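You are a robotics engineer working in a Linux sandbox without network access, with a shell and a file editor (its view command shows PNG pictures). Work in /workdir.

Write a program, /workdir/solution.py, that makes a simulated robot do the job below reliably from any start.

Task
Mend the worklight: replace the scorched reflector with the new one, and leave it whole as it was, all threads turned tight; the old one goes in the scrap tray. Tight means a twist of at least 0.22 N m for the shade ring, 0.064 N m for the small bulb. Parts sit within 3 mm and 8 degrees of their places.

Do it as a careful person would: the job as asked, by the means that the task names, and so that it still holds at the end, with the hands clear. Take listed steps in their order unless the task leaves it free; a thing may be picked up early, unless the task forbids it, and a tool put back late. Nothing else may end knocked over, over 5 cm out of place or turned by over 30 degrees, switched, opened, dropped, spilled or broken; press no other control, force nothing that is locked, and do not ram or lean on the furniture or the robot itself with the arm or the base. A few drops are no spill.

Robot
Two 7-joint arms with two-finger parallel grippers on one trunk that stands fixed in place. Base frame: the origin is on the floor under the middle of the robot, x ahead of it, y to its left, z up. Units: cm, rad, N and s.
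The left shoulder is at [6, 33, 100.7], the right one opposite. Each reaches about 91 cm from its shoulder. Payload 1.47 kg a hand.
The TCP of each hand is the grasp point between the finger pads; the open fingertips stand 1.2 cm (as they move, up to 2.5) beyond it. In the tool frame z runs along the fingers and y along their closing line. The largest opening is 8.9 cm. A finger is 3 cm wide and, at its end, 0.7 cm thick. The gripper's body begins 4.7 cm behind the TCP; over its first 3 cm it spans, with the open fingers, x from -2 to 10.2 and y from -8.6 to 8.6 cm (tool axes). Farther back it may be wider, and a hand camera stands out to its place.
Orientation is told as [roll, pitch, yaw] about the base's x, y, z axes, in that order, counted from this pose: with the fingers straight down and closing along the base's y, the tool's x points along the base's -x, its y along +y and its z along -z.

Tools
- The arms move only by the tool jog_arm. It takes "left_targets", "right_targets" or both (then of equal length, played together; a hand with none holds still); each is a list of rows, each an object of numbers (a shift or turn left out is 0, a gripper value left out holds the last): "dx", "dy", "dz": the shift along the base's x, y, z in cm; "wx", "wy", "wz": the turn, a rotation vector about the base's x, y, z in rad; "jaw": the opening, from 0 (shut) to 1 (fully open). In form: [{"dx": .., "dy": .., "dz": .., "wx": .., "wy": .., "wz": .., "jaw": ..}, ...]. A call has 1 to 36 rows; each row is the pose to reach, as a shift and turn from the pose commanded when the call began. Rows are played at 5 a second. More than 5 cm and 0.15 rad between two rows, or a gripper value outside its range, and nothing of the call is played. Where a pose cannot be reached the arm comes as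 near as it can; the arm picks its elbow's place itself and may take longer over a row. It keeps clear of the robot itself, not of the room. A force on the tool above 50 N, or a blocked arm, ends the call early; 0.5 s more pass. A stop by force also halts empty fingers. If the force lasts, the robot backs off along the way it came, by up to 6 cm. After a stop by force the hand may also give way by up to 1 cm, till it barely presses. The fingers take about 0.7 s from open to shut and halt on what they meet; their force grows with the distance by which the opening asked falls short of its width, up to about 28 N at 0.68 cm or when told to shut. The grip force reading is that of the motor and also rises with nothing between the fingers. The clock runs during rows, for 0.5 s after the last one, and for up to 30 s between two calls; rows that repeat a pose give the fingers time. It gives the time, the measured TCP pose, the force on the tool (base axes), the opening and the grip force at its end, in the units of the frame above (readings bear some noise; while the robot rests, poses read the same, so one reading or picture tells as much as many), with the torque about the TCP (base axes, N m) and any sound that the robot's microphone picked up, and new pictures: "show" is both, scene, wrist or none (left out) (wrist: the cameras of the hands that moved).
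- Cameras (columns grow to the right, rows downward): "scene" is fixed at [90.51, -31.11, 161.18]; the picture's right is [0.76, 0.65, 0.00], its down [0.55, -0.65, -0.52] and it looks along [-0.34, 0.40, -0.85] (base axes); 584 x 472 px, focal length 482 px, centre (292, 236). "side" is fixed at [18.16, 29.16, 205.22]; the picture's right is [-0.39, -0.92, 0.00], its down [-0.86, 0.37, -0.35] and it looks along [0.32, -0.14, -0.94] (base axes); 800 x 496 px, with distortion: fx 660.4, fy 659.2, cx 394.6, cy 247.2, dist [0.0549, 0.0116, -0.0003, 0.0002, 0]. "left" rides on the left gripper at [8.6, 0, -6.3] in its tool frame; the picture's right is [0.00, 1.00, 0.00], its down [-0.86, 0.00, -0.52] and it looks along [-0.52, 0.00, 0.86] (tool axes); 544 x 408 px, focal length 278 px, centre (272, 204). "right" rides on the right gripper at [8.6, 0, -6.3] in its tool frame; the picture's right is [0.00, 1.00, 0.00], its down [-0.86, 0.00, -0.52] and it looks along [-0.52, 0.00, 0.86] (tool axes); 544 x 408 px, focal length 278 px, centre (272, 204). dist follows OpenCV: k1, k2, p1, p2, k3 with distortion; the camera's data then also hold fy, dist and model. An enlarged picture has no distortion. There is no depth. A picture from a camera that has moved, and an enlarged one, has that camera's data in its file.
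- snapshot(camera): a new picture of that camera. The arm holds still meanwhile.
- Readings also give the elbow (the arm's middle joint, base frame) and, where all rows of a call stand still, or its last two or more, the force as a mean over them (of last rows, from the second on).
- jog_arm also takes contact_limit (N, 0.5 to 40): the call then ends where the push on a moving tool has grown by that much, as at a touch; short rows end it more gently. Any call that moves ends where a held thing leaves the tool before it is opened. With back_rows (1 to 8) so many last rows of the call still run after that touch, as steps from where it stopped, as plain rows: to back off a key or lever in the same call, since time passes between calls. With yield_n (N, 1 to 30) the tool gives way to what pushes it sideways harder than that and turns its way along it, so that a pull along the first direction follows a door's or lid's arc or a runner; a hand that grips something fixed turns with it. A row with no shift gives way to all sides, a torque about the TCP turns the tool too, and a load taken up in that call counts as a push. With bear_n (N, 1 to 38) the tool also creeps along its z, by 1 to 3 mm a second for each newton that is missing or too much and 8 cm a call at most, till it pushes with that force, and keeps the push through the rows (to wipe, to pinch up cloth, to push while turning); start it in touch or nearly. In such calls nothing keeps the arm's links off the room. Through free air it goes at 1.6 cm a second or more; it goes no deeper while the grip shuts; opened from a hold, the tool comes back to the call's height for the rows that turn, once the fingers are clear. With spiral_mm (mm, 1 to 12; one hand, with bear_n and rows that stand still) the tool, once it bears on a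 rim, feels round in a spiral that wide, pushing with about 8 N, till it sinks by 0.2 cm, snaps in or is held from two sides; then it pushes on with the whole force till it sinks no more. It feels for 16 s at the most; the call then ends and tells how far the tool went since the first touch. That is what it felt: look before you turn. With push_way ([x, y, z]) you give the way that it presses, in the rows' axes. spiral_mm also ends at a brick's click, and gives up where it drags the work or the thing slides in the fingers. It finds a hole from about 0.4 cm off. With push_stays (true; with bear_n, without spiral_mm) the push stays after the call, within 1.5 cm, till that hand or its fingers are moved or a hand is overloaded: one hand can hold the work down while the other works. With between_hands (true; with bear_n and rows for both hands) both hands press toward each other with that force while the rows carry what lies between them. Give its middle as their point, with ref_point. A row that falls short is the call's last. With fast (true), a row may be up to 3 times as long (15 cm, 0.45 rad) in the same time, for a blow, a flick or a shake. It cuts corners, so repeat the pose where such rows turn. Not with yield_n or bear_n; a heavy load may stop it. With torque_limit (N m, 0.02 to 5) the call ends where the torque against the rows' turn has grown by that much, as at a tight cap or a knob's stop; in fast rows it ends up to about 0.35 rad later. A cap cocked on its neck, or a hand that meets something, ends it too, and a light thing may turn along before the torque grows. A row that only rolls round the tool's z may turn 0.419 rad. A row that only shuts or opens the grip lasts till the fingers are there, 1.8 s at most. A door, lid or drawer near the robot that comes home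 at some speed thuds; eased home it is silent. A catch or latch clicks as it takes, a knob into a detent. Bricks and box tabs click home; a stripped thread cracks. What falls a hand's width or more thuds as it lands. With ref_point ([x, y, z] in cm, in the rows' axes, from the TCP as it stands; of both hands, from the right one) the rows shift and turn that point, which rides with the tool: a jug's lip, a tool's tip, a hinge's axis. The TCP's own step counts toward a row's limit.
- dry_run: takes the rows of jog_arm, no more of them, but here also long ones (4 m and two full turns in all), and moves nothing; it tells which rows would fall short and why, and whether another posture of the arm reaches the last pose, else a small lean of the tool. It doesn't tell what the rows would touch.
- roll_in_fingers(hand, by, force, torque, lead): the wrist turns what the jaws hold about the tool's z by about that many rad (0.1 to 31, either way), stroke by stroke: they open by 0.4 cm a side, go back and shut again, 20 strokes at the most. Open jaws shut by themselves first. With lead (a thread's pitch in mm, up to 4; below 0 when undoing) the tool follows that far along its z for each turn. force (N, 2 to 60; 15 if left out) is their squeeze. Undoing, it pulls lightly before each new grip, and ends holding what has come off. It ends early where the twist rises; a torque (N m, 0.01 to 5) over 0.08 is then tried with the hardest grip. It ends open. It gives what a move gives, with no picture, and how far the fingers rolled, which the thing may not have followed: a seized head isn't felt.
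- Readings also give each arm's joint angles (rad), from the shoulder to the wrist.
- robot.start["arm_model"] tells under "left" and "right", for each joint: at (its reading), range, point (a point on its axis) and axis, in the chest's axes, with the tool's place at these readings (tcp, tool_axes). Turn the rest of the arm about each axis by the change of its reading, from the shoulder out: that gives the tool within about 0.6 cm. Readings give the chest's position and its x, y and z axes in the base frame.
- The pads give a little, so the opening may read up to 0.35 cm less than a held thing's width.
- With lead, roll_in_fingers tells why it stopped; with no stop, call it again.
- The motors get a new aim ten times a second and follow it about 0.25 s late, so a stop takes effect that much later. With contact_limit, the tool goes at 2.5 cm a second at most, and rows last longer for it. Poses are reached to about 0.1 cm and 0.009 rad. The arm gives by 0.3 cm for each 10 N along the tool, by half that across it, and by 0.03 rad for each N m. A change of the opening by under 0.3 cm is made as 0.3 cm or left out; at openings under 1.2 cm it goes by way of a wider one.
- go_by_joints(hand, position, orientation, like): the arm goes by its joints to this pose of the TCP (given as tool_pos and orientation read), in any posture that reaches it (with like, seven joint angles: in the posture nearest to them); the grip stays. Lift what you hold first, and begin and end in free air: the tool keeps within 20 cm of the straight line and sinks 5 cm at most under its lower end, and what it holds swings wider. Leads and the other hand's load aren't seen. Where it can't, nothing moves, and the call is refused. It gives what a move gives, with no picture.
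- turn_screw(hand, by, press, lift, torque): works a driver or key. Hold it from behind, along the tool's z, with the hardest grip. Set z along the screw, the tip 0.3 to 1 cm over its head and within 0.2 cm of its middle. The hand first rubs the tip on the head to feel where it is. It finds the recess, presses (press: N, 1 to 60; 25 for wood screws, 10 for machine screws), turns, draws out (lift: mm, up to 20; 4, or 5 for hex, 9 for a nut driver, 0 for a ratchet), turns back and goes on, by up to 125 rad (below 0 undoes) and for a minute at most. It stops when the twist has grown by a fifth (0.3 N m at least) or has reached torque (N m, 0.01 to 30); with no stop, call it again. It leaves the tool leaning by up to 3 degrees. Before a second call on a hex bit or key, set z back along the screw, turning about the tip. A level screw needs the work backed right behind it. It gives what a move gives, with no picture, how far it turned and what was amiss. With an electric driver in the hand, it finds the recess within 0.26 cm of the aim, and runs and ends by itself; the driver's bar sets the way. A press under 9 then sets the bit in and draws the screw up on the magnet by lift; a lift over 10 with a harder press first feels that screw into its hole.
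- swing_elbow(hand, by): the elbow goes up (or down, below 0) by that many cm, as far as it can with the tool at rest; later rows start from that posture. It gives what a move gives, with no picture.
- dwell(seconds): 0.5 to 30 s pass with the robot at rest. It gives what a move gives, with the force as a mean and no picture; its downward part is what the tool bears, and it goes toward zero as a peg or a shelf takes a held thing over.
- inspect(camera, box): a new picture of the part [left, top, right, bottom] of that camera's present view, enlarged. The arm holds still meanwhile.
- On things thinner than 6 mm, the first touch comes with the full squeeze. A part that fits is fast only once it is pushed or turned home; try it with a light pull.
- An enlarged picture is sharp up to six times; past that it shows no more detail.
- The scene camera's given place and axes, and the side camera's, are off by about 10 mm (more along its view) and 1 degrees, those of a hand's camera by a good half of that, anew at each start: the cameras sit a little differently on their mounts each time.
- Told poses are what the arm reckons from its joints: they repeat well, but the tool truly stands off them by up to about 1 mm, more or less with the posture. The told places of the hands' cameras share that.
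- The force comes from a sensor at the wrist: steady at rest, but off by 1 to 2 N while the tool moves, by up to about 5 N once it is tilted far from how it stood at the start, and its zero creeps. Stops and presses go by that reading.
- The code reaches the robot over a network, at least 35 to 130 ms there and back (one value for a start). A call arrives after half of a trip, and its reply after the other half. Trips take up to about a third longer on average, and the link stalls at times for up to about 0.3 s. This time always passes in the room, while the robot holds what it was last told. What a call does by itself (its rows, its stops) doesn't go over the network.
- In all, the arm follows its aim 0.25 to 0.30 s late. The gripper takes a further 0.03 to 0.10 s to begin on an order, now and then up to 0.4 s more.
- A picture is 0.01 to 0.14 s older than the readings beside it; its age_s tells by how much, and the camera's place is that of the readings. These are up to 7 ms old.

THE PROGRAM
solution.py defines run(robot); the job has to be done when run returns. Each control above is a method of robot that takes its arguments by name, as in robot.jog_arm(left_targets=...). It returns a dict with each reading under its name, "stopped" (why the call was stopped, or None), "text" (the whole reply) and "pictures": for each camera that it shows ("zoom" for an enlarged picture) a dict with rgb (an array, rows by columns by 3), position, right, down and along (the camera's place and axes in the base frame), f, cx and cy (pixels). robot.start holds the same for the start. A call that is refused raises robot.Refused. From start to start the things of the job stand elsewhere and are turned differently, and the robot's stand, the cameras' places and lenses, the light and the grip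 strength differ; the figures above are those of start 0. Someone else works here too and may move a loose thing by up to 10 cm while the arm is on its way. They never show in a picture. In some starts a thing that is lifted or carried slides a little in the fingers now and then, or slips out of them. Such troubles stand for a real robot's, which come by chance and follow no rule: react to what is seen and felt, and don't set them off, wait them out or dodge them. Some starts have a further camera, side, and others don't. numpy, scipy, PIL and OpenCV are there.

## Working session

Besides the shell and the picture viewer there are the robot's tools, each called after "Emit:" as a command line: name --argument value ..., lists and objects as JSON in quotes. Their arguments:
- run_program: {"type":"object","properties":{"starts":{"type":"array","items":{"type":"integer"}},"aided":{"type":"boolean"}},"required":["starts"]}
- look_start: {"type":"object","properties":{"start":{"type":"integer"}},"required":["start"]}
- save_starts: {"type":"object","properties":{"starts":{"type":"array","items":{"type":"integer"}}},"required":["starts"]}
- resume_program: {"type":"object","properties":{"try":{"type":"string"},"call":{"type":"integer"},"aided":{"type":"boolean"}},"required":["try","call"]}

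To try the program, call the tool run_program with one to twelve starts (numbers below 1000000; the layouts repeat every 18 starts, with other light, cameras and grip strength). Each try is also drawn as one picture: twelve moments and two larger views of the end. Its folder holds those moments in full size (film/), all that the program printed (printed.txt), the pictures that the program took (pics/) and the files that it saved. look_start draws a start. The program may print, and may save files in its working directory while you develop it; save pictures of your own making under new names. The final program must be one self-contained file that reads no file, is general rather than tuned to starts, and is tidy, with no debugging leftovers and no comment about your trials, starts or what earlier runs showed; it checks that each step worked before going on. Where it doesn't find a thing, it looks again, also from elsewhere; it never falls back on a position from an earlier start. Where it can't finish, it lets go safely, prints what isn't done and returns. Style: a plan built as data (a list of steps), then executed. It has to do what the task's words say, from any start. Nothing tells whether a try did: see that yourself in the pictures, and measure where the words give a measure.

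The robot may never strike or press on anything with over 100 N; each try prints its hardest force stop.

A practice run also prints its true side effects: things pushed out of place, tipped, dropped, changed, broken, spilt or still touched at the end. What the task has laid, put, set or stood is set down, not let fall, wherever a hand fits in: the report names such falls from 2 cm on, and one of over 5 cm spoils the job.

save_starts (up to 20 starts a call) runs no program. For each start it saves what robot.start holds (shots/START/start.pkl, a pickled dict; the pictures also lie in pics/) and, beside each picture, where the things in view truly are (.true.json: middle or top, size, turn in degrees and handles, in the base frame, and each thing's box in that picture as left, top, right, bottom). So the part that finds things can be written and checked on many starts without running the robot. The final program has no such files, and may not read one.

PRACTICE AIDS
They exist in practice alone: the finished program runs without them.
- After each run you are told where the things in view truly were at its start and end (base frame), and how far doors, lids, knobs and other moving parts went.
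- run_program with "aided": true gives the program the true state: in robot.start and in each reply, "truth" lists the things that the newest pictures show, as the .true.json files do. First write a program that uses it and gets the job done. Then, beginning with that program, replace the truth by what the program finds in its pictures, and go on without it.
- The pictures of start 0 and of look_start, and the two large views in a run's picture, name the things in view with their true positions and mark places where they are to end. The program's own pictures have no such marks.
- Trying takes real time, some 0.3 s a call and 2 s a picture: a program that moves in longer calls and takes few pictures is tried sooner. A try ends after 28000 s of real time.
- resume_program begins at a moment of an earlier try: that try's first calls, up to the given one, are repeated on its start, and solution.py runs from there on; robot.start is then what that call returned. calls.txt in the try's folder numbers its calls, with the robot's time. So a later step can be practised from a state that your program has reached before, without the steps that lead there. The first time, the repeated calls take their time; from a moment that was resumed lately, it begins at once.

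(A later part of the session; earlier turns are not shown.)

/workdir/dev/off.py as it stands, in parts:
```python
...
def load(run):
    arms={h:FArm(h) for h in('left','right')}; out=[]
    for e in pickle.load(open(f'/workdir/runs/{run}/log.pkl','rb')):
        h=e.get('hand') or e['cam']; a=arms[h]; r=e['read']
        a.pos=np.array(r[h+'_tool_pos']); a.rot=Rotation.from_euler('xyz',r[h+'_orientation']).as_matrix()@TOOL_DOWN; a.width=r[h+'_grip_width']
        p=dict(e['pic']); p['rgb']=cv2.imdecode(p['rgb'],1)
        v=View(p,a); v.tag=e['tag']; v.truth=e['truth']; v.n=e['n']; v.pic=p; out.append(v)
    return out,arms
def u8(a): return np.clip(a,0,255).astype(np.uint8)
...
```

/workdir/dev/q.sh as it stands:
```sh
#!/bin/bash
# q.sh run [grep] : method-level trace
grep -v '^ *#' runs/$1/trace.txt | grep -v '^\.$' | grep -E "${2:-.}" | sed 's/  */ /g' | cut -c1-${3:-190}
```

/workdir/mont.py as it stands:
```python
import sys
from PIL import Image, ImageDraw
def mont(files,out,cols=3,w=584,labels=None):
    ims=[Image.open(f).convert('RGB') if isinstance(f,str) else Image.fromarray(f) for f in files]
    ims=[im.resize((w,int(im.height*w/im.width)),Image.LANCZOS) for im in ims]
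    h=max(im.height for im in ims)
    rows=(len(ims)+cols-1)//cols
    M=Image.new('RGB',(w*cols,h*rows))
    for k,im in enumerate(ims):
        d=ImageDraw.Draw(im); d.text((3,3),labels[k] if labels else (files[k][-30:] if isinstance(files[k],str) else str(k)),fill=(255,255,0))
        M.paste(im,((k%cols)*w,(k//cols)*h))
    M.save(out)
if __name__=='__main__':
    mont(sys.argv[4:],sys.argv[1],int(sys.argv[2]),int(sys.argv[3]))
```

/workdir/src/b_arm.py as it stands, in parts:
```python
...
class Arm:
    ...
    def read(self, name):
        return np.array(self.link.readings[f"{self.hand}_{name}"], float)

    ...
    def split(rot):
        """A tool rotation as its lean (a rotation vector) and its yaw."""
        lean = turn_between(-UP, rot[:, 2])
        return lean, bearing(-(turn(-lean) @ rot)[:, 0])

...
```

Emit:
run_program --starts '[76,121,123,113,110,115,116,118,119,120,122]' --aided true

```text
start 76: the program ran to its end; ended at 915 s after 414 calls; force stops 0; side effects: none; picture: runs/039_start76/film.png
truly, at the start (base frame, cm): worklight middle [49.5, -5.9, 77.3], turned -139.0 degrees; new reflector middle [50.6, 18.2, 73.5], turned -138.0 degrees; shade ring middle [49.5, -5.9, 81.5], turned -139.0 degrees; small bulb middle [49.5, -5.9, 84.3], turned -139.0 degrees; wire guard middle [49.5, -5.9, 85.4], turned -139.0 degrees; scorched reflector middle [49.5, -5.9, 81.9], turned -139.0 degrees; scrap tray top [53.9, -35.1, 72.4], turned -93.0 degrees; orange tester screwdriver middle [68.0, 20.1, 72.6], turned -12.0 degrees; white plug middle [72.2, 17.9, 74.0], turned 161.0 degrees; white plug middle [72.8, 14.1, 73.3], turned -151.0 degrees; white plug middle [74.7, 10.0, 73.7], turned 85.0 degrees; steel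 colander middle [77.5, 15.6, 76.3], turned -117.0 degrees; white plug middle [76.5, 20.7, 73.4], turned 137.0 degrees; three-way socket block middle [68.7, 32.3, 73.0], turned -171.0 degrees; white plug middle [78.7, 17.2, 74.3], turned -72.0 degrees; white plug middle [78.5, 9.2, 73.7], turned -82.0 degrees
truly, at the end (base frame, cm): worklight middle [49.5, -5.8, 77.3], turned -140.0 degrees; new reflector middle [49.5, -5.7, 81.9], turned -160.0 degrees; shade ring middle [49.5, -5.8, 81.5], turned 38.0 degrees; small bulb middle [62.7, 0.1, 73.8], turned 156.0 degrees; wire guard middle [55.0, 12.1, 75.6], turned -173.0 degrees; scorched reflector middle [54.0, -34.7, 73.9], turned -152.0 degrees; scrap tray top [53.9, -35.1, 72.4], turned -93.0 degrees; pliers handle middle [59.7, 59.4, 81.0], turned to 0.0 degrees (shut 0.0, open 36.0); steel pliers middle [60.2, 58.2, 80.9], turned -90.0 degrees; insulating tape roll middle [66.4, 62.1, 81.4], turned -70.0 degrees; glass cup middle [71.6, 58.9, 83.9], turned -90.0 degrees; black screwdriver middle [61.6, 67.0, 81.4], turned 95.0 degrees; left box flap middle [79.7, 49.9, 79.0], turned to 204.0 degrees (shut 0.0, open 204.0); plug cover middle [68.3, 42.0, 73.1], turned 48.0 degrees; white plug middle [73.7, 42.0, 76.1], turned 172.0 degrees; lead plug middle [68.3, 42.0, 72.4], turned 48.0 degrees
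truly, parts that move: outlet switch turns from -12 (shut) to 12 (open) degrees: -12 at the start, -12 to -12 on the way, -12 at the end; lamp switch turns from -12 (shut) to 12 (open) degrees: -12 at the start, -12 to -12 on the way, -12 at the end; pliers handle turns from 0 (shut) to 36 (open) degrees: 0 at the start, 0 to 0 on the way, 0 at the end; left box flap turns from 0 (shut) to 204 (open) degrees: 204 at the start, 204 to 204 on the way, 204 at the end
!!! FAULT topple small bulb
Trouble: the small bulb is no longer where it was.
Trouble: no hand gets at the small bulb.
Trouble: no hand gets at the small bulb.
Trouble: no hand gets at the small bulb.
Trouble: no hand gets at the small bulb.
Trouble: no hand gets at the small bulb.
Trouble: no hand gets at the small bulb.
Not done: screw the bulb tight; snap on the guard; take the hands clear.

start 121: the program ran to its end; ended at 894 s after 351 calls; force stops 0; side effects: none; picture: runs/039_start121/film.png
truly, at the start (base frame, cm): worklight middle [67.2, -12.6, 77.3], turned -67.0 degrees; new reflector middle [61.1, 19.2, 73.5], turned 91.0 degrees; shade ring middle [67.2, -12.6, 81.5], turned -67.0 degrees; small bulb middle [67.2, -12.6, 84.3], turned -67.0 degrees; wire guard middle [67.2, -12.6, 85.4], turned -67.0 degrees; scorched reflector middle [67.2, -12.6, 81.9], turned -67.0 degrees; scrap tray top [63.1, -36.3, 72.4], turned -89.0 degrees; scrap tray middle [63.1, -36.3, 73.7], turned -89.0 degrees
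truly, at the end (base frame, cm): worklight middle [67.2, -12.6, 77.3], turned -68.0 degrees; new reflector middle [67.2, -12.4, 81.9], turned 19.0 degrees; shade ring middle [67.2, -12.6, 81.5], turned -91.0 degrees; small bulb middle [67.2, -12.6, 84.3], turned -73.0 degrees; wire guard middle [67.2, -12.6, 85.4], turned -92.0 degrees; scorched reflector middle [63.1, -36.3, 73.9], turned -90.0 degrees; scrap tray top [63.1, -36.3, 72.4], turned -89.0 degrees; extension cord middle [58.2, 48.2, 67.3]; scrap tray middle [63.1, -36.3, 73.7], turned -89.0 degrees; plug cover middle [78.3, 42.0, 73.1], turned 48.0 degrees; lead plug middle [78.3, 42.0, 72.4], turned 48.0 degrees; white plug middle [83.7, 42.0, 76.1], turned 172.0 degrees; black lamp plug middle [83.5, -45.9, 72.7], turned -150.0 degrees; white plug middle [83.9, 37.6, 74.6], turned 1.0 degrees; three-way socket block middle [78.7, 32.3, 73.0], turned -171.0 degrees; white plug middle [86.3, 39.1, 75.0], turned -5.0 degrees
truly, parts that move: pliers handle turns from 0 (shut) to 36 (open) degrees: 0 at the start, 0 to 0 on the way, 0 at the end; outlet switch turns from -12 (shut) to 12 (open) degrees: -12 at the start, -12 to -12 on the way, -12 at the end; lamp switch turns from -12 (shut) to 12 (open) degrees: -12 at the start, -12 to -12 on the way, -12 at the end; top bench drawer slides from 0 (shut) to 414 (open) mm: 0 at the start, 0 to 0 on the way, 0 at the end; middle bench drawer slides from 0 (shut) to 414 (open) mm: 0 at the start, 0 to 0 on the way, 0 at the end; kitchen scale tare button slides from 0 (shut) to 2 (open) mm: -0 at the start, -0 to -0 on the way, -0 at the end
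!!! FAULT topple wire guard
Trouble: the shade ring is no longer where it was.
Trouble: the wire guard is no longer where it was.
Done: the worklight is whole again, and the scorched reflector is in the tray.

start 123: the program ran to its end; ended at 897 s after 337 calls; force stops 0; side effects: none; picture: runs/039_start123/film.png
truly, at the start (base frame, cm): worklight middle [64.1, -14.4, 77.3], turned -105.0 degrees; new reflector middle [55.3, 22.5, 73.5], turned 150.0 degrees; shade ring middle [64.1, -14.4, 81.5], turned -105.0 degrees; small bulb middle [64.1, -14.4, 84.3], turned -105.0 degrees; wire guard middle [64.1, -14.4, 85.4], turned -105.0 degrees; scorched reflector middle [64.1, -14.4, 81.9], turned -105.0 degrees; scrap tray top [61.0, -36.8, 72.4], turned -80.0 degrees; scrap tray middle [61.0, -36.8, 73.7], turned -80.0 degrees; worklight leaflet middle [85.0, -15.0, 85.3], turned -90.0 degrees; black lamp plug middle [78.5, -45.9, 72.7], turned -150.0 degrees; outlet switch middle [86.9, -40.2, 75.9], turned to -12.0 degrees (shut -12.0, open 12.0)
truly, at the end (base frame, cm): worklight middle [64.2, -14.4, 77.3], turned -106.0 degrees; new reflector middle [64.2, -14.3, 81.9], turned 83.0 degrees; shade ring middle [64.2, -14.4, 81.5], turned 60.0 degrees; small bulb middle [64.2, -14.4, 84.3], turned -105.0 degrees; wire guard middle [64.2, -14.4, 85.4], turned -99.0 degrees; scorched reflector middle [60.9, -36.8, 73.9], turned -128.0 degrees; scrap tray top [61.0, -36.8, 72.4], turned -80.0 degrees; pliers handle middle [64.7, 59.4, 81.0], turned to 0.0 degrees (shut 0.0, open 36.0); steel pliers middle [65.2, 58.2, 80.9], turned -90.0 degrees; scrap tray middle [61.0, -36.8, 73.7], turned -80.0 degrees; extension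 cord middle [53.2, 48.2, 67.3]; plug cover middle [73.3, 42.0, 73.1], turned 48.0 degrees; lead plug middle [73.3, 42.0, 72.4], turned 48.0 degrees; white plug middle [78.7, 42.0, 76.1], turned 172.0 degrees; black lamp plug middle [78.5, -45.9, 72.7], turned -150.0 degrees; white plug middle [78.9, 37.6, 74.6], turned 1.0 degrees
truly, parts that move: outlet switch turns from -12 (shut) to 12 (open) degrees: -12 at the start, -12 to -12 on the way, -12 at the end; lamp switch turns from -12 (shut) to 12 (open) degrees: -12 at the start, -12 to -12 on the way, -12 at the end; pliers handle turns from 0 (shut) to 36 (open) degrees: 0 at the start, 0 to 0 on the way, 0 at the end; top bench drawer slides from 0 (shut) to 414 (open) mm: 0 at the start, 0 to 0 on the way, 0 at the end
!!! FAULT topple small bulb
Trouble: the small bulb is no longer where it was.
Trouble: the wire guard is no longer where it was.
Done: the worklight is whole again, and the scorched reflector is in the tray.

start 113: the program ran to its end; ended at 852 s after 406 calls; force stops 0; side effects: none; picture: runs/039_start113/film.png
truly, at the start (base frame, cm): worklight middle [72.0, 12.4, 77.3], turned -86.0 degrees; new reflector middle [69.6, 35.9, 73.5], turned 103.0 degrees; shade ring middle [72.0, 12.4, 81.5], turned -86.0 degrees; small bulb middle [72.0, 12.4, 84.3], turned -86.0 degrees; wire guard middle [72.0, 12.4, 85.4], turned -86.0 degrees; scorched reflector middle [72.0, 12.4, 81.9], turned -86.0 degrees; scrap tray top [73.0, -31.3, 72.4], turned -91.0 degrees
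truly, at the end (base frame, cm): worklight middle [72.0, 12.4, 77.3], turned -86.0 degrees; new reflector middle [72.1, 12.5, 81.9], turned 84.0 degrees; shade ring middle [69.5, 26.6, 72.9], turned 14.0 degrees; small bulb middle [77.1, -5.0, 75.7], turned 58.0 degrees; wire guard middle [75.0, 30.9, 75.6], turned 44.0 degrees; scorched reflector middle [73.2, -31.0, 73.9], turned -137.0 degrees; scrap tray top [73.0, -31.3, 72.4], turned -91.0 degrees; pliers handle middle [79.7, 64.4, 81.0], turned to 0.0 degrees (shut 0.0, open 36.0); steel pliers middle [80.2, 63.2, 80.9], turned -90.0 degrees; extension cord middle [68.2, 53.2, 67.3]; black screwdriver middle [81.6, 72.0, 81.4], turned 95.0 degrees; insulating tape roll middle [86.4, 67.1, 81.4], turned -70.0 degrees; scrap tray middle [73.0, -31.3, 73.7], turned -91.0 degrees; glass cup middle [91.6, 63.9, 83.9], turned -90.0 degrees; plug cover middle [88.3, 47.0, 73.1], turned 48.0 degrees; lead plug middle [88.3, 47.0, 72.4], turned 48.0 degrees
truly, parts that move: pliers handle turns from 0 (shut) to 36 (open) degrees: 0 at the start, 0 to 0 on the way, 0 at the end; right box flap turns from 0 (shut) to 212 (open) degrees: 212 at the start, 212 to 212 on the way, 212 at the end; outlet switch turns from -12 (shut) to 12 (open) degrees: -12 at the start, -12 to -12 on the way, -12 at the end
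Trouble: the shade ring is no longer where it was.
Trouble: no hand gets at the shade ring.
Trouble: no hand gets at the shade ring.
Trouble: no hand gets at the shade ring.
Trouble: no hand gets at the shade ring.
Trouble: no hand gets at the shade ring.
Trouble: no hand gets at the shade ring.
Not done: screw the shade ring tight; screw the bulb tight; snap on the guard; take the hands clear.

start 110: the program ran to its end; ended at 657 s after 272 calls; force stops 0; side effects: none; picture: runs/039_start110/film.png
truly, at the start (base frame, cm): worklight middle [61.9, 7.0, 77.3], turned -89.0 degrees; new reflector middle [61.5, 31.0, 73.5], turned 82.0 degrees; shade ring middle [61.9, 7.0, 81.5], turned -89.0 degrees; small bulb middle [61.9, 7.0, 84.3], turned -89.0 degrees; wire guard middle [61.9, 7.0, 85.4], turned -89.0 degrees; scorched reflector middle [61.9, 7.0, 81.9], turned -89.0 degrees; scrap tray top [64.8, -18.1, 72.4], turned -81.0 degrees; scrap tray middle [64.8, -18.1, 73.7], turned -81.0 degrees
truly, at the end (base frame, cm): worklight middle [61.9, 7.0, 77.3], turned -89.0 degrees; new reflector middle [61.9, 7.1, 81.9], turned 36.0 degrees; shade ring middle [62.1, 43.1, 72.9], turned 36.0 degrees; small bulb middle [74.4, 44.4, 74.7], turned -64.0 degrees; wire guard middle [63.7, 19.2, 75.6], turned 13.0 degrees; scorched reflector middle [64.9, -18.0, 73.9], turned -26.0 degrees; scrap tray top [64.8, -18.1, 72.4], turned -81.0 degrees; pliers handle middle [69.7, 69.4, 81.0], turned to 0.0 degrees (shut 0.0, open 36.0); steel pliers middle [70.2, 68.2, 80.9], turned -90.0 degrees; insulating tape roll middle [76.4, 72.1, 81.4], turned -70.0 degrees; extension cord middle [58.2, 58.2, 67.3]; glass cup middle [81.6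, 68.9, 83.9], turned -90.0 degrees; black screwdriver middle [71.6, 77.0, 81.4], turned 95.0 degrees; plug cover middle [78.3, 52.0, 73.1], turned 48.0 degrees; lead plug middle [78.3, 52.0, 72.4], turned 48.0 degrees; white plug middle [83.7, 52.0, 76.1], turned 172.0 degrees
truly, parts that move: pliers handle turns from 0 (shut) to 36 (open) degrees: 0 at the start, 0 to 0 on the way, 0 at the end; outlet switch turns from -12 (shut) to 12 (open) degrees: -12 at the start, -12 to -12 on the way, -12 at the end; right box flap turns from 0 (shut) to 212 (open) degrees: 212 at the start, 212 to 212 on the way, 212 at the end; left box flap turns from 0 (shut) to 204 (open) degrees: 204 at the start, 204 to 204 on the way, 204 at the end
Trouble: the shade ring is no longer where it was.
Trouble: the small bulb is no longer where it was.
Trouble: the shade ring is no longer where it was.
Trouble: the shade ring is no longer where it was.
Trouble: the shade ring is no longer where it was.
Trouble: the wire guard is no longer where it was.
Trouble: no hand gets at the shade ring.
Not done: screw the shade ring tight; screw the bulb tight; snap on the guard; take the hands clear.

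start 115: the program ran to its end; ended at 798 s after 328 calls; force stops 0; side effects: none; picture: runs/039_start115/film.png
truly, at the start (base frame, cm): worklight middle [64.6, 5.7, 77.3], turned -104.0 degrees; new reflector middle [65.4, 25.8, 73.5], turned 90.0 degrees; shade ring middle [64.6, 5.7, 81.5], turned -104.0 degrees; small bulb middle [64.6, 5.7, 84.3], turned -104.0 degrees; wire guard middle [64.6, 5.7, 85.4], turned -104.0 degrees; scorched reflector middle [64.6, 5.7, 81.9], turned -104.0 degrees; scrap tray top [72.4, -20.8, 72.4], turned -102.0 degrees
truly, at the end (base frame, cm): worklight middle [64.6, 5.9, 77.3], turned -49.0 degrees; new reflector middle [64.7, 6.0, 81.9], turned 71.0 degrees; shade ring middle [64.6, 5.9, 81.5], turned 38.0 degrees; small bulb middle [75.3, 15.9, 73.8], turned 48.0 degrees; wire guard middle [66.9, 45.0, 75.6], turned -63.0 degrees; scorched reflector middle [72.1, -20.9, 73.9], turned -80.0 degrees; scrap tray top [72.4, -20.8, 72.4], turned -102.0 degrees; pliers handle middle [74.7, 69.4, 81.0], turned to 0.0 degrees (shut 0.0, open 36.0); steel pliers middle [75.2, 68.2, 80.9], turned -90.0 degrees; extension cord middle [63.2, 58.2, 67.3]; stripped cord end middle [82.0, 53.3, 72.7], turned 48.0 degrees; plug cover middle [83.3, 52.0, 73.1], turned 48.0 degrees; lead plug middle [83.3, 52.0, 72.4], turned 48.0 degrees; brass pin middle [84.3, 49.8, 72.6], turned 48.0 degrees; brass pin middle [85.6, 51.3, 72.6], turned 48.0 degrees; white plug middle [88.7, 52.0, 76.1], turned 172.0 degrees
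truly, parts that move: pliers handle turns from 0 (shut) to 36 (open) degrees: 0 at the start, 0 to 0 on the way, 0 at the end; outlet switch turns from -12 (shut) to 12 (open) degrees: -12 at the start, -12 to -12 on the way, -12 at the end
!!! FAULT low wire guard
!!! FAULT low small bulb
Trouble: the small bulb is no longer where it was.
!!! FAULT low shade ring
Trouble: the shade ring is not in the hand as it should be.
!!! FAULT low scorched reflector
Trouble: the scorched reflector is not in the hand as it should be.
Trouble: no hand gets at the small bulb.
Trouble: no hand gets at the small bulb.
Trouble: no hand gets at the small bulb.
Trouble: no hand gets at the small bulb.
Trouble: no hand gets at the small bulb.
Trouble: no hand gets at the small bulb.
Trouble: no hand gets at the small bulb.
Not done: screw the bulb tight; snap on the guard; take the hands clear.

start 116: the program ran to its end; ended at 869 s after 367 calls; force stops 0; side effects: none; picture: runs/039_start116/film.png
truly, at the start (base frame, cm): worklight middle [57.2, 4.5, 77.3], turned -87.0 degrees; new reflector middle [55.2, 26.5, 73.5], turned -88.0 degrees; shade ring middle [57.2, 4.5, 81.5], turned -87.0 degrees; small bulb middle [57.2, 4.5, 84.3], turned -87.0 degrees; wire guard middle [57.2, 4.5, 85.4], turned -87.0 degrees; scorched reflector middle [57.2, 4.5, 81.9], turned -87.0 degrees; scrap tray top [59.9, -27.1, 72.4], turned -109.0 degrees
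truly, at the end (base frame, cm): worklight middle [57.1, 4.7, 77.3], turned -29.0 degrees; new reflector middle [57.2, 4.8, 81.9], turned -113.0 degrees; shade ring middle [57.1, 4.7, 81.5], turned -87.0 degrees; small bulb middle [57.1, 4.7, 84.3], turned 77.0 degrees; wire guard middle [57.1, 4.7, 85.4], turned -85.0 degrees; scorched reflector middle [59.6, -27.4, 73.9], turned -56.0 degrees; scrap tray top [59.9, -27.1, 72.4], turned -109.0 degrees; extension cord middle [53.2, 53.2, 67.3]; three-way socket block middle [73.7, 37.3, 73.0], turned -171.0 degrees; black lamp plug middle [78.5, -40.9, 72.7], turned -150.0 degrees; white plug middle [81.3, 37.0, 76.6], turned 109.0 degrees; white plug middle [82.6, 39.5, 75.6], turned 24.0 degrees; scrap tray middle [59.9, -27.1, 73.7], turned -109.0 degrees; lamp cord middle [83.3, -62.6, 72.3]; cardboard box middle [84.9, 44.1, 75.9], turned -90.0 degrees; white plug middle [84.9, 40.6, 74.8], turned 105.0 degrees
truly, parts that move: lamp switch turns from -12 (shut) to 12 (open) degrees: -12 at the start, -12 to -12 on the way, -12 at the end; outlet switch turns from -12 (shut) to 12 (open) degrees: -12 at the start, -12 to -12 on the way, -12 at the end; pliers handle turns from 0 (shut) to 36 (open) degrees: 0 at the start, 0 to 0 on the way, 0 at the end; left box flap turns from 0 (shut) to 204 (open) degrees: 204 at the start, 204 to 204 on the way, 204 at the end; right box flap turns from 0 (shut) to 212 (open) degrees: 212 at the start, 212 to 212 on the way, 212 at the end; back box flap turns from 0 (shut) to 100 (open) degrees: 100 at the start, 100 to 100 on the way, 100 at the end
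!!! FAULT high wire guard
Trouble: the wire guard is not in the hand as it should be.
!!! FAULT high shade ring
Trouble: the shade ring is not in the hand as it should be.
!!! FAULT high scorched reflector
Trouble: the scorched reflector is not in the hand as it should be.
Done: the worklight is whole again, and the scorched reflector is in the tray.

start 118: the program ran to its end; ended at 718 s after 303 calls; force stops 0; side effects: none; picture: runs/039_start118/film.png
truly, at the start (base frame, cm): worklight middle [64.0, -6.4, 77.3], turned -63.0 degrees; new reflector middle [69.8, 14.7, 73.5], turned -1.0 degrees; shade ring middle [64.0, -6.4, 81.5], turned -63.0 degrees; small bulb middle [64.0, -6.4, 84.3], turned -63.0 degrees; wire guard middle [64.0, -6.4, 85.4], turned -63.0 degrees; scorched reflector middle [64.0, -6.4, 81.9], turned -63.0 degrees; scrap tray top [68.0, -34.1, 72.4], turned -86.0 degrees; scrap tray middle [68.0, -34.1, 73.7], turned -86.0 degrees
truly, at the end (base frame, cm): worklight middle [64.0, -6.4, 77.3], turned -63.0 degrees; new reflector middle [65.2, -3.0, 80.6], turned -17.0 degrees; shade ring middle [75.1, -51.9, 72.9], turned 176.0 degrees; small bulb middle [67.1, -56.9, 75.7], turned -109.0 degrees; wire guard middle [71.0, -17.8, 75.6], turned -155.0 degrees; scorched reflector middle [68.2, -33.6, 73.9], turned -66.0 degrees; scrap tray top [68.0, -34.1, 72.4], turned -86.0 degrees; pliers handle middle [74.7, 54.4, 81.0], turned to 0.0 degrees (shut 0.0, open 36.0); steel pliers middle [75.2, 53.2, 80.9], turned -90.0 degrees; black screwdriver middle [76.6, 62.0, 81.4], turned 95.0 degrees; insulating tape roll middle [81.4, 57.1, 81.4], turned -70.0 degrees; glass cup middle [86.6, 53.9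, 83.9], turned -90.0 degrees; extension cord middle [63.2, 43.2, 67.3]; scrap tray middle [68.0, -34.1, 73.7], turned -86.0 degrees; stripped cord end middle [82.0, 38.3, 72.7], turned 48.0 degrees; plug cover middle [83.3, 37.0, 73.1], turned 48.0 degrees
truly, parts that move: pliers handle turns from 0 (shut) to 36 (open) degrees: 0 at the start, 0 to 0 on the way, 0 at the end; outlet switch turns from -12 (shut) to 12 (open) degrees: -12 at the start, -12 to -12 on the way, -12 at the end; top bench drawer slides from 0 (shut) to 414 (open) mm: 0 at the start, 0 to 0 on the way, 0 at the end; lamp switch turns from -12 (shut) to 12 (open) degrees: -12 at the start, -12 to -12 on the way, -12 at the end; right box flap turns from 0 (shut) to 212 (open) degrees: 212 at the start, 212 to 212 on the way, 212 at the end
!!! FAULT insert new reflector
Trouble: the new reflector is not in the hand as it should be.
Trouble: the new reflector is not to be seen.
Trouble: the new reflector is not to be seen.
Trouble: the new reflector is not to be seen.
Trouble: the new reflector is not to be seen.
Trouble: the new reflector is not to be seen.
Trouble: the new reflector is not to be seen.
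Not done: put on the new reflector; screw the shade ring tight; screw the bulb tight; snap on the guard; take the hands clear.

start 119: the program ran to its end; ended at 647 s after 227 calls; force stops 0; side effects: lamp guard on the floor; picture: runs/039_start119/film.png
truly, at the start (base frame, cm): worklight middle [55.0, 1.6, 77.3], turned -55.0 degrees; new reflector middle [55.7, 23.3, 73.5], turned -97.0 degrees; shade ring middle [55.0, 1.6, 81.5], turned -55.0 degrees; small bulb middle [55.0, 1.6, 84.3], turned -55.0 degrees; wire guard middle [55.0, 1.6, 85.4], turned -55.0 degrees; scorched reflector middle [55.0, 1.6, 81.9], turned -55.0 degrees; scrap tray top [58.0, -25.0, 72.4], turned -85.0 degrees; three-way socket block middle [73.7, 32.3, 73.0], turned -171.0 degrees; plug cover middle [73.3, 42.0, 73.1], turned 48.0 degrees; white plug middle [81.3, 32.0, 76.6], turned 109.0 degrees; white plug middle [79.1, 34.7, 75.6], turned -161.0 degrees; white plug middle [78.7, 42.0, 76.1], turned 172.0 degrees; steel pliers middle [65.2, 58.2, 80.9], turned -90.0 degrees; lead plug middle [73.3, 42.0, 72.4], turned 48.0 degrees; pliers handle middle [64.7, 59.4, 81.0], turned to 0.0 degrees (shut 0.0, open 36.0); right box flap middle [84.7, 28.5, 78.7], turned to 212.0 degrees (shut 0.0, open 212.0)
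truly, at the end (base frame, cm): worklight middle [55.0, 1.6, 77.3], turned -55.0 degrees; new reflector middle [55.0, 1.5, 81.9], turned -118.0 degrees; shade ring middle [57.1, 21.8, 72.9], turned -129.0 degrees; small bulb middle [59.1, 15.1, 75.7], turned 166.0 degrees; wire guard middle [33.9, -61.3, 2.7], turned -176.0 degrees; scorched reflector middle [58.0, -25.0, 73.9], turned 1.0 degrees; scrap tray top [58.0, -25.1, 72.4], turned -84.0 degrees; extension cord middle [53.2, 48.2, 67.3]; plug cover middle [73.3, 42.0, 73.1], turned 48.0 degrees; lead plug middle [73.3, 42.0, 72.4], turned 48.0 degrees; white plug middle [78.7, 42.0, 76.1], turned 172.0 degrees; black lamp plug middle [78.5, -45.9, 72.7], turned -150.0 degrees; white plug middle [83.3, 44.1, 76.0], turned 100.0 degrees; white plug middle [81.3, 39.1, 75.0], turned -5.0 degrees; three-way socket block middle [73.7, 32.3, 73.0], turned -171.0 degrees; white plug middle [84.6, 42.0, 74.4], turned -180.0 degrees
truly, parts that move: pliers handle turns from 0 (shut) to 36 (open) degrees: 0 at the start, 0 to 0 on the way, 0 at the end; right box flap turns from 0 (shut) to 212 (open) degrees: 212 at the start, 212 to 212 on the way, 212 at the end; lamp switch turns from -12 (shut) to 12 (open) degrees: -12 at the start, -12 to -12 on the way, -12 at the end
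!!! FAULT carry wire guard
Trouble: the wire guard is not in the hand as it should be.
!!! FAULT carry shade ring
Trouble: the shade ring is not in the hand as it should be.
Trouble: no hand gets at the shade ring.
Trouble: no hand gets at the shade ring.
Trouble: no hand gets at the shade ring.
Trouble: no hand gets at the shade ring.
Trouble: no hand gets at the shade ring.
Trouble: no hand gets at the shade ring.
Trouble: no hand gets at the shade ring.
Not done: screw the shade ring tight; screw the bulb tight; snap on the guard; take the hands clear.

start 120: the program ran to its end; ended at 887 s after 365 calls; force stops 0; side effects: none; picture: runs/039_start120/film.png
truly, at the start (base frame, cm): worklight middle [50.5, -0.1, 77.3], turned -59.0 degrees; new reflector middle [50.5, 23.5, 73.5], turned 76.0 degrees; shade ring middle [50.5, -0.1, 81.5], turned -59.0 degrees; small bulb middle [50.5, -0.1, 84.3], turned -59.0 degrees; wire guard middle [50.5, -0.1, 85.4], turned -59.0 degrees; scorched reflector middle [50.5, -0.1, 81.9], turned -59.0 degrees; scrap tray top [58.3, -32.0, 72.4], turned -92.0 degrees; orange tester screwdriver middle [68.0, 20.1, 72.6], turned -12.0 degrees; white plug middle [72.2, 17.9, 74.0], turned 161.0 degrees; three-way socket block middle [68.7, 32.3, 73.0], turned -171.0 degrees; white plug middle [72.8, 14.1, 73.3], turned -151.0 degrees; white plug middle [74.7, 10.0, 73.7], turned 85.0 degrees; steel colander middle [77.5, 15.6, 76.3], turned -117.0 degrees; white plug middle [76.3, 32.0, 76.6], turned 109.0 degrees; white plug middle [76.5, 20.7, 73.4], turned 137.0 degrees; white plug middle [74.1, 34.7, 75.6], turned -161.0 degrees
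truly, at the end (base frame, cm): worklight middle [50.4, -0.1, 77.3], turned -59.0 degrees; new reflector middle [50.5, -0.2, 81.9], turned 45.0 degrees; shade ring middle [50.4, -0.1, 81.5], turned 128.0 degrees; small bulb middle [50.4, -0.1, 84.3], turned -90.0 degrees; wire guard middle [50.4, -0.1, 85.4], turned -68.0 degrees; scorched reflector middle [58.1, -31.8, 73.9], turned -120.0 degrees; scrap tray top [58.3, -32.0, 72.4], turned -92.0 degrees; pliers handle middle [59.7, 59.4, 81.0], turned to 0.0 degrees (shut 0.0, open 36.0); steel pliers middle [60.2, 58.2, 80.9], turned -90.0 degrees; insulating tape roll middle [66.4, 62.1, 81.4], turned -70.0 degrees; glass cup middle [71.6, 58.9, 83.9], turned -90.0 degrees; black screwdriver middle [61.6, 67.0, 81.4], turned 95.0 degrees; left box flap middle [79.7, 49.9, 79.0], turned to 204.0 degrees (shut 0.0, open 204.0); plug cover middle [68.3, 42.0, 73.1], turned 48.0 degrees; white plug middle [73.7, 42.0, 76.1], turned 172.0 degrees; white plug middle [75.9, 44.8, 74.6], turned 135.0 degrees
truly, parts that move: outlet switch turns from -12 (shut) to 12 (open) degrees: -12 at the start, -12 to -12 on the way, -12 at the end; top bench drawer slides from 0 (shut) to 414 (open) mm: 0 at the start, 0 to 0 on the way, 0 at the end; pliers handle turns from 0 (shut) to 36 (open) degrees: 0 at the start, 0 to 0 on the way, 0 at the end; left box flap turns from 0 (shut) to 204 (open) degrees: 204 at the start, 204 to 204 on the way, 204 at the end; lamp switch turns from -12 (shut) to 12 (open) degrees: -12 at the start, -12 to -12 on the way, -12 at the end
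!!! FAULT carry scorched reflector
Trouble: the scorched reflector is not in the hand as it should be.
Trouble: the shade ring did not go onto the lamp.
Done: the worklight is whole again, and the scorched reflector is in the tray.

start 122: the program ran to its end; ended at 769 s after 314 calls; force stops 0; side effects: none; picture: runs/039_start122/film.png
truly, at the start (base frame, cm): worklight middle [54.1, 15.4, 77.3], turned -100.0 degrees; new reflector middle [59.2, 37.3, 73.5], turned 2.0 degrees; shade ring middle [54.1, 15.4, 81.5], turned -100.0 degrees; small bulb middle [54.1, 15.4, 84.3], turned -100.0 degrees; wire guard middle [54.1, 15.4, 85.4], turned -100.0 degrees; scorched reflector middle [54.1, 15.4, 81.9], turned -100.0 degrees; scrap tray top [62.8, -24.7, 72.4], turned -85.0 degrees; scrap tray middle [62.8, -24.7, 73.7], turned -85.0 degrees; worklight leaflet middle [85.0, -5.0, 85.3], turned -90.0 degrees
truly, at the end (base frame, cm): worklight middle [54.1, 15.3, 77.3], turned -102.0 degrees; new reflector middle [54.3, 15.4, 81.9], turned -38.0 degrees; shade ring middle [54.1, 15.3, 81.5], turned 88.0 degrees; small bulb middle [54.1, 15.3, 84.3], turned 82.0 degrees; wire guard middle [54.1, 15.3, 85.4], turned -98.0 degrees; scorched reflector middle [62.9, -24.4, 73.9], turned -125.0 degrees; scrap tray top [62.8, -24.7, 72.4], turned -85.0 degrees; steel pliers middle [65.2, 68.2, 80.9], turned -90.0 degrees; pliers handle middle [64.7, 69.4, 81.0], turned to 0.0 degrees (shut 0.0, open 36.0); insulating tape roll middle [71.4, 72.1, 81.4], turned -70.0 degrees; glass cup middle [76.6, 68.9, 83.9], turned -90.0 degrees; black screwdriver middle [66.6, 77.0, 81.4], turned 95.0 degrees; plug cover middle [73.3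, 52.0, 73.1], turned 48.0 degrees; lead plug middle [73.3, 52.0, 72.4], turned 48.0 degrees; white plug middle [78.7, 52.0, 76.1], turned 172.0 degrees; extension cord middle [53.2, 58.2, 67.3]
truly, parts that move: outlet switch turns from -12 (shut) to 12 (open) degrees: -12 at the start, -12 to -12 on the way, -12 at the end; pliers handle turns from 0 (shut) to 36 (open) degrees: 0 at the start, 0 to 0 on the way, 0 at the end
Done: the worklight is whole again, and the scorched reflector is in the tray.
```

```bash
cd /workdir && for r in 76 113 119; do echo == $r; dev/q.sh 039_start$r 'Trouble|CHOOSE|LET_GO|HUNT|MAKE|FAULT' 150 | awk '!s[$0]++' | tail -19; done
```

```text
== 76
MAKE_READY small bul@[ 55.11 -18.08 72.03] table err[ -7.59 -18.18 1.91] tilt 0/80 ??? 
Trouble: the small bulb is no longer where it was.
HUNT small bul@[64.34 3.38 73.31] table err[ 0.15 -0.02 0.13] tilt 80/80 1.0 cpu27
CHOOSE_GRIP small bul@[64.34 3.38 73.31] table err[ 0.15 -0.02 0.13] tilt 80/80 
CHOOSE_GRIP wire guar@[59. 6.07 72.03] table err[ 0. -0.13 0.06] tilt 0/0 right [0. 0. 4.6] [ 0. 0. -1.] 
LET_GO wire guar@[55.03 12. 72.03] table err[ 0.03 -0.1 0.06] tilt 0/0 
MAKE_READY small bul@[64.34 3.38 73.31] table err[ 0.15 -0.02 0.13] tilt 80/80 cpu5
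Trouble: no hand gets at the small bulb.
CHOOSE_GRIP wire guar@[55.03 12. 72.03] table err[ 0.03 -0.1 0.06] tilt 0/0 right [0. 0. 4.6] [ 0. 0. -1.] 
LET_GO wire guar@[55.02 12.08 72.03] table err[ 0.02 -0.12 0.06] tilt 0/0 
MAKE_READY small bul@[64.34 3.38 73.31] table err[ 0.15 -0.02 0.13] tilt 80/80 cpu6
CHOOSE_GRIP wire guar@[55.02 12.08 72.03] table err[ 0.02 -0.12 0.06] tilt 0/0 right [0. 0. 4.6] [ 0. 0. -1.] 
LET_GO wire guar@[55.06 12. 72.03] table err[ 0.06 -0.1 0.06] tilt 0/0 
CHOOSE_GRIP wire guar@[55.06 12. 72.03] table err[ 0.06 -0.1 0.06] tilt 0/0 right [0. 0. 4.6] [ 0. 0. -1.] 
LET_GO wire guar@[55.04 11.99 72.03] table err[ 0.04 -0.11 0.06] tilt 0/0 
CHOOSE_GRIP wire guar@[55.04 11.99 72.03] table err[ 0.04 -0.11 0.06] tilt 0/0 right [0. 0. 4.6] [ 0. 0. -1.] 
LET_GO wire guar@[55.06 12.04 72.03] table err[ 0.06 -0.06 0.06] tilt 0/0 
CHOOSE_GRIP wire guar@[55.06 12.04 72.03] table err[ 0.06 -0.06 0.06] tilt 0/0 right [0. 0. 4.6] [ 0. 0. -1.] 
LET_GO wire guar@[55.06 12.03 72.03] table err[ 0.06 -0.07 0.06] tilt 0/0 
== 113
CHOOSE_GRIP shade rin@[73.75 8.33 72.01] table err[ 4.25 -18.27 0.06] tilt 0/0 ??? 
CHOOSE_GRIP small bul@[67.04 -4.05 72.01] table err[-0.06 -0.05 -0.02] tilt 0/0 left [-2.26 0. 5.35] [ 0.39 0. -0.92] 
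LET_GO small bul@[77.09 -5. 72.01] table err[-0.01 -0. -0.02] tilt 0/0 
CHOOSE_GRIP wire guar@[76.04 23.95 72.01] table err[ 0.04 -0.05 0.03] tilt 0/0 left [-1.95 0. 4.62] [ 0.39 0. -0.92] 
LET_GO wire guar@[75.03 30.86 72.01] table err[ 0.03 -0.04 0.03] tilt 0/0 
MAKE_READY shade rin@[73.75 8.33 72.01] table err[ 4.25 -18.27 0.06] tilt 0/0 ??? cpu13
Trouble: no hand gets at the shade ring.
CHOOSE_GRIP small bul@[77.09 -5. 72.01] table err[-0.01 -0. -0.02] tilt 0/0 left [-2.26 0. 5.35] [ 0.39 0. -0.92] 
LET_GO small bul@[77.06 -4.98 72.01] table err[-0.04 0.02 -0.02] tilt 0/0 
MAKE_READY shade rin@[73.75 8.33 72.01] table err[ 4.25 -18.27 0.06] tilt 0/0 ??? cpu8
CHOOSE_GRIP small bul@[77.06 -4.98 72.01] table err[-0.04 0.02 -0.02] tilt 0/0 left [-2.26 0. 5.35] [ 0.39 0. -0.92] 
LET_GO small bul@[77.04 -5.03 72.01] table err[ 0.04 -0.03 -0.02] tilt 0/0 
MAKE_READY shade rin@[73.75 8.33 72.01] table err[ 4.25 -18.27 0.06] tilt 0/0 ??? cpu7
CHOOSE_GRIP small bul@[77.04 -5.03 72.01] table err[ 0.04 -0.03 -0.02] tilt 0/0 left [-2.26 0. 5.35] [ 0.39 0. -0.92] 
LET_GO small bul@[77.13 -5.16 72.01] table err[ 0.03 -0.06 -0.02] tilt 0/0 
CHOOSE_GRIP small bul@[77.13 -5.16 72.01] table err[ 0.03 -0.06 -0.02] tilt 0/0 left [-2.26 0. 5.35] [ 0.39 0. -0.92] 
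LET_GO small bul@[77.05 -5. 72.01] table err[ 0.05 -0. -0.02] tilt 0/0 
CHOOSE_GRIP small bul@[77.05 -5. 72.01] table err[ 0.05 -0. -0.02] tilt 0/0 left [-2.26 0. 5.35] [ 0.39 0. -0.92] 
LET_GO small bul@[77.06 -5.02 72.01] table err[-0.04 -0.02 -0.02] tilt 0/0 
== 119
HUNT wire guar@[72.68 21.2 74.69] table err[42.3 81.63 71.99] tilt 90/90 ??? 1.0 cpu68
CHOOSE_GRIP wire guar@[72.68 21.2 74.69] table err[42.3 81.63 71.99] tilt 90/90 ??? 
CHOOSE_GRIP new refle@[55.87 23.54 72.01] table err[0.17 0.24 0.01] tilt 0/0 left [0. 6.65 3.9 ] [ 0. 0. -1.] 
LET_GO new refle@[59.03 33.93 72.01] table err[ 0.13 -0.07 0.01] tilt 0/0 
MAKE_READY wire guar@[72.68 21.2 74.69] table err[42.3 81.63 71.99] tilt 90/90 ??? cpu4
CHOOSE_GRIP small bul@[55.01 1.65 80.61] lamp err[ 0.01 0.05 -0.02] tilt 0/0 left [0. 0. 5.4] [ 0. 0. -1.] 
LET_GO small bul@[59.07 15.06 72.01] table err[-0.03 -0.04 -0.02] tilt 0/0 
CHOOSE_GRIP shade rin@[55.11 1.52 80.61] lamp err[ 0.11 -0.08 0.06] tilt 0/0 left [0. 0. 2.3] [ 0. 0. -1.] 
!!! FAULT carry shade ring
Trouble: the shade ring is not in the hand as it should be.
HUNT shade rin@[53.37 -5.14 72.01] table err[ -3.73 -26.94 0.06] tilt 0/0 ??? 1.0 
CHOOSE_GRIP shade rin@[53.37 -5.14 72.01] table err[ -3.73 -26.94 0.06] tilt 0/0 ??? 
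MAKE_READY shade rin@[53.37 -5.14 72.01] table err[ -3.73 -26.94 0.06] tilt 0/0 ??? cpu6
CHOOSE_GRIP scorched @[55.17 1.55 80.41] lamp err[ 0.17 -0.05 0.01] tilt 0/0 left [0. 6.65 3.9 ] [ 0. 0. -1.] 
LET_GO scorched @[ 58.02 -25.13 72.41] tray err[ 0.02 -0.13 0.01] tilt 0/0 
CHOOSE_GRIP new refle@[59.03 33.93 72.01] table err[ 0.13 -0.07 0.01] tilt 0/0 left [0. 6.65 3.9 ] [ 0. 0. -1.] 
MAKE_READY new refle@[59.03 33.93 72.01] table err[ 0.13 -0.07 0.01] tilt 0/0 
LET_GO new refle@[54.87 1.46 80.41] lamp err[-0.13 -0.04 0.01] tilt 0/0 
Trouble: no hand gets at the shade ring.
```

```bash
cd /workdir && for r in 113 119 110 118; do python dev/sh.py 039_start$r list | tr ')' '\n' | grep -E 'find:|spot' | tr -d '\n' | cut -c1-400; echo; done;  dev/q.sh 039_start113 'Trouble|TRUTH|LET_GO sh|HUNT' 220 | head -5; dev/q.sh 039_start110 'Trouble|CHOOSE|LET_GO|HUNT|MAKE|SIGHT' 150 | tail -32; cat dev/sh.py
```

```text
, (199, 'find:shade ring'

, (66, 'find:wire guard', (150, 'find:shade ring'

, (201, 'find:shade ring', (203, 'find:shade ring', (205, 'find:shade ring', (241, 'find:shade ring', (250, 'find:shade ring', (252, 'find:shade ring', (254, 'find:shade ring', (263, 'find:shade ring'

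, (177, 'find:new reflector', (179, 'find:new reflector', (183, 'find:new reflector', (187, 'find:new reflector', (191, 'find:new reflector', (195, 'find:new reflector', (198, 'find:new reflector', (200, 'find:new reflector', (204, 'find:new reflector', (208, 'find:new reflector', (212, 'find:new reflector', (216, 'find:new reflector', (219, 'find:new reflector', (221, 'find:new reflector', (225, 

HUNT new refle@[69.84 35.82 72.01] table err[ 0.24 -0.08 0.01] tilt 0/0 1.0 cpu13
LET_GO shade rin@[65.08 23.98 72.01] table err[ 0.08 -0.02 0.06] tilt 0/0 
Trouble: the shade ring is no longer where it was.
TRUTH worklight [72.0, 12.4, 77.3] t0 y-86.0 | scorched [73.2, -31.0, 73.9] t0 y-137.0 | new refle [72.1, 12.5, 81.9] t0 y84.0 | shade rin [69.5, 26.6, 72.9] t0 y14.0 | small bul [67.1, -4.0, 75.7] t0 y58.0 | wire guar [
HUNT shade rin@[73.75 8.33 72.01] table err[ 4.25 -18.27 0.06] tilt 0/0 ??? 1.0 
SIGHT small bul@[66.06 49.25 71.99] table err[ 0.06 0.05 -0.04] tilt 0/0 
Trouble: the small bulb is no longer where it was.
CHOOSE_GRIP shade rin@[66.24 52.62 71.99] table err[4.14 9.52 0.04] tilt 0/0 ??? left [1.57 0. 2.3 ] [-0.56 0. -0.83] 
MAKE_READY shade rin@[66.24 52.62 71.99] table err[4.14 9.52 0.04] tilt 0/0 ??? 
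CHOOSE_GRIP shade rin@[66.24 52.62 71.99] table err[4.14 9.52 0.04] tilt 0/0 ??? left [1.57 0. 2.3 ] [-0.56 0. -0.83] 
Trouble: the shade ring is no longer where it was.
HUNT shade rin@[73.19 43.41 71.99] table err[11.09 0.31 0.04] tilt 0/0 ??? 1.0 
CHOOSE_GRIP shade rin@[73.19 43.41 71.99] table err[11.09 0.31 0.04] tilt 0/0 ??? left [-1.06 0. 2.51] [ 0.39 0. -0.92] 
MAKE_READY shade rin@[73.19 43.41 71.99] table err[11.09 0.31 0.04] tilt 0/0 ??? 
CHOOSE_GRIP shade rin@[73.19 43.41 71.99] table err[11.09 0.31 0.04] tilt 0/0 ??? left [-1.06 0. 2.51] [ 0.39 0. -0.92] 
Trouble: the shade ring is no longer where it was.
HUNT shade rin@[73.19 43.41 71.99] unknown err[11.09 0.31 0.04] tilt 0/0 ??? 0.0 
HUNT shade rin@[73.19 43.41 71.99] unknown err[11.09 0.31 0.04] tilt 0/0 ??? 0.0 
HUNT shade rin@[63.78 19.25 71.99] table err[ 1.68 -23.85 0.04] tilt 0/0 ??? 1.0 
CHOOSE_GRIP shade rin@[63.78 19.25 71.99] table err[ 1.68 -23.85 0.04] tilt 0/0 ??? left [0.51 0. 2.51] [-0.2 0. -0.98] 
MAKE_READY shade rin@[63.78 19.25 71.99] table err[ 1.68 -23.85 0.04] tilt 0/0 ??? 
CHOOSE_GRIP shade rin@[63.78 19.25 71.99] table err[ 1.68 -23.85 0.04] tilt 0/0 ??? left [0.51 0. 2.51] [-0.2 0. -0.98] 
Trouble: the shade ring is no longer where it was.
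HUNT shade rin@[59.97 2.76 71.99] table err[ -2.13 -40.34 0.04] tilt 0/0 ??? 1.0 
CHOOSE_GRIP shade rin@[59.97 2.76 71.99] table err[ -2.13 -40.34 0.04] tilt 0/0 ??? 
CHOOSE_GRIP shade rin@[59.97 2.76 71.99] table err[ -2.13 -40.34 0.04] tilt 0/0 ??? 
CHOOSE_GRIP shade rin@[59.97 2.76 71.99] table err[ -2.13 -40.34 0.04] tilt 0/0 ??? 
CHOOSE_GRIP wire guar@[70.02 19. 71.99] table err[ 6.32 -0.2 0.01] tilt 0/0 ??? left [0. 0. 4.6] [ 0. 0. -1.] 
CHOOSE_GRIP wire guar@[70.02 19. 71.99] table err[ 6.32 -0.2 0.01] tilt 0/0 ??? left [0. 0. 4.6] [ 0. 0. -1.] 
Trouble: the wire guard is no longer where it was.
CHOOSE_GRIP shade rin@[59.97 2.76 71.99] table err[ -2.13 -40.34 0.04] tilt 0/0 ??? 
CHOOSE_GRIP shade rin@[59.97 2.76 71.99] table err[ -2.13 -40.34 0.04] tilt 0/0 ??? 
CHOOSE_GRIP shade rin@[59.97 2.76 71.99] table err[ -2.13 -40.34 0.04] tilt 0/0 ??? 
CHOOSE_GRIP shade rin@[59.97 2.76 71.99] table err[ -2.13 -40.34 0.04] tilt 0/0 ??? 
MAKE_READY shade rin@[59.97 2.76 71.99] table err[ -2.13 -40.34 0.04] tilt 0/0 ??? cpu6
CHOOSE_GRIP shade rin@[59.97 2.76 71.99] table err[ -2.13 -40.34 0.04] tilt 0/0 ??? 
Trouble: no hand gets at the shade ring.
exec(open('/workdir/dev/off.py').read())
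V,arms=load(sys.argv[1]); sel=sys.argv[2]
if sel=='list': print([(v.n,v.tag) for v in V if v.focal<280])
else:
    ns=[int(x) for x in sel.split(',')]; W=[v for n in ns for v in V if v.n==n]
    mont([u8(v.rgb) for v in W],'/workdir/v/a.png',int(sys.argv[3]),int(sys.argv[4]),[f'{v.n} {v.tag}' for v in W])
```

```bash
cd /workdir && cat > dev/shm.py <<'EOF'
exec(open('/workdir/dev/off.py').read())
W=[];L=[]
for a in sys.argv[1].split():
    r,ns=a.split(':'); V,_=load(r)
    for n in ns.split(','):
        v=[v for v in V if v.n==int(n)][0]; W.append(u8(v.rgb)); L.append(f'{r[-3:]} {n} {v.tag}')
mont(W,'/workdir/v/a.png',int(sys.argv[2]),int(sys.argv[3]),L)
EOF
python dev/shm.py "039_start113:199 039_start119:66,150 039_start110:201,203,205,241,263 039_start118:177" 3 500; dev/q.sh 039_start110 'Trouble|CHOOSE|LET_GO|HUNT|MAKE|SIGHT|TRUTH' 210 | sed -n '/LET_GO new/,$p' | head -22
```

```text
LET_GO new refle@[61.74 6.85 80.49] lamp err[-0.16 -0.25 0.09] tilt 0/0 
CHOOSE_GRIP shade rin@[62.1 42.99 71.99] table err[-0. -0.11 0.04] tilt 0/0 left [1.57 0. 2.3 ] [-0.56 0. -0.83] 
MAKE_READY shade rin@[62.1 42.99 71.99] table err[-0. -0.11 0.04] tilt 0/0 
CHOOSE_GRIP shade rin@[62.1 42.99 71.99] table err[-0. -0.11 0.04] tilt 0/0 left [1.57 0. 2.3 ] [-0.56 0. -0.83] 
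SIGHT shade rin@[62.09 43.07 71.99] table err[-0.01 -0.03 0.04] tilt 0/0 
Trouble: the shade ring is no longer where it was.
TRUTH worklight [61.9, 7.0, 77.3] t0 y-89.0 | scorched [64.9, -18.0, 73.9] t0 y-26.0 | new refle [61.9, 7.1, 81.9] t0 y36.0 | shade rin [62.1, 43.1, 72.9] t0 y36.0 | small bul [66.0, 49.2, 75.7] t0 y154.0 | wir
HUNT shade rin@[62.09 43.07 71.99] unknown err[-0.01 -0.03 0.04] tilt 0/0 0.0 
HUNT shade rin@[62.09 43.07 71.99] unknown err[-0.01 -0.03 0.04] tilt 0/0 0.0 
HUNT shade rin@[66.24 52.62 71.99] table err[4.14 9.52 0.04] tilt 0/0 ??? 1.0 
CHOOSE_GRIP shade rin@[66.24 52.62 71.99] table err[4.14 9.52 0.04] tilt 0/0 ??? 
CHOOSE_GRIP shade rin@[66.24 52.62 71.99] table err[4.14 9.52 0.04] tilt 0/0 ??? 
CHOOSE_GRIP shade rin@[66.24 52.62 71.99] table err[4.14 9.52 0.04] tilt 0/0 ??? 
CHOOSE_GRIP small bul@[66.03 49.12 71.99] table err[ 0.03 -0.08 -0.04] tilt 0/0 left [3.31 0. 4.84] [-0.56 0. -0.83] 
CHOOSE_GRIP small bul@[66.03 49.12 71.99] table err[ 0.03 -0.08 -0.04] tilt 0/0 left [3.31 0. 4.84] [-0.56 0. -0.83] 
SIGHT small bul@[66.04 49.03 71.99] table err[ 0.04 -0.17 -0.04] tilt 0/0 
SIGHT small bul@[66.06 49.25 71.99] table err[ 0.06 0.05 -0.04] tilt 0/0 
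Trouble: the small bulb is no longer where it was.
TRUTH worklight [61.9, 7.0, 77.3] t0 y-89.0 | scorched [64.9, -18.0, 73.9] t0 y-26.0 | new refle [61.9, 7.1, 81.9] t0 y36.0 | shade rin [62.1, 43.1, 72.9] t0 y36.0 | small bul [74.4, 44.4, 74.7] t109 y-64.0 | w
CHOOSE_GRIP shade rin@[66.24 52.62 71.99] table err[4.14 9.52 0.04] tilt 0/0 ??? left [1.57 0. 2.3 ] [-0.56 0. -0.83] 
MAKE_READY shade rin@[66.24 52.62 71.99] table err[4.14 9.52 0.04] tilt 0/0 ??? 
CHOOSE_GRIP shade rin@[66.24 52.62 71.99] table err[4.14 9.52 0.04] tilt 0/0 ??? left [1.57 0. 2.3 ] [-0.56 0. -0.83] 
```

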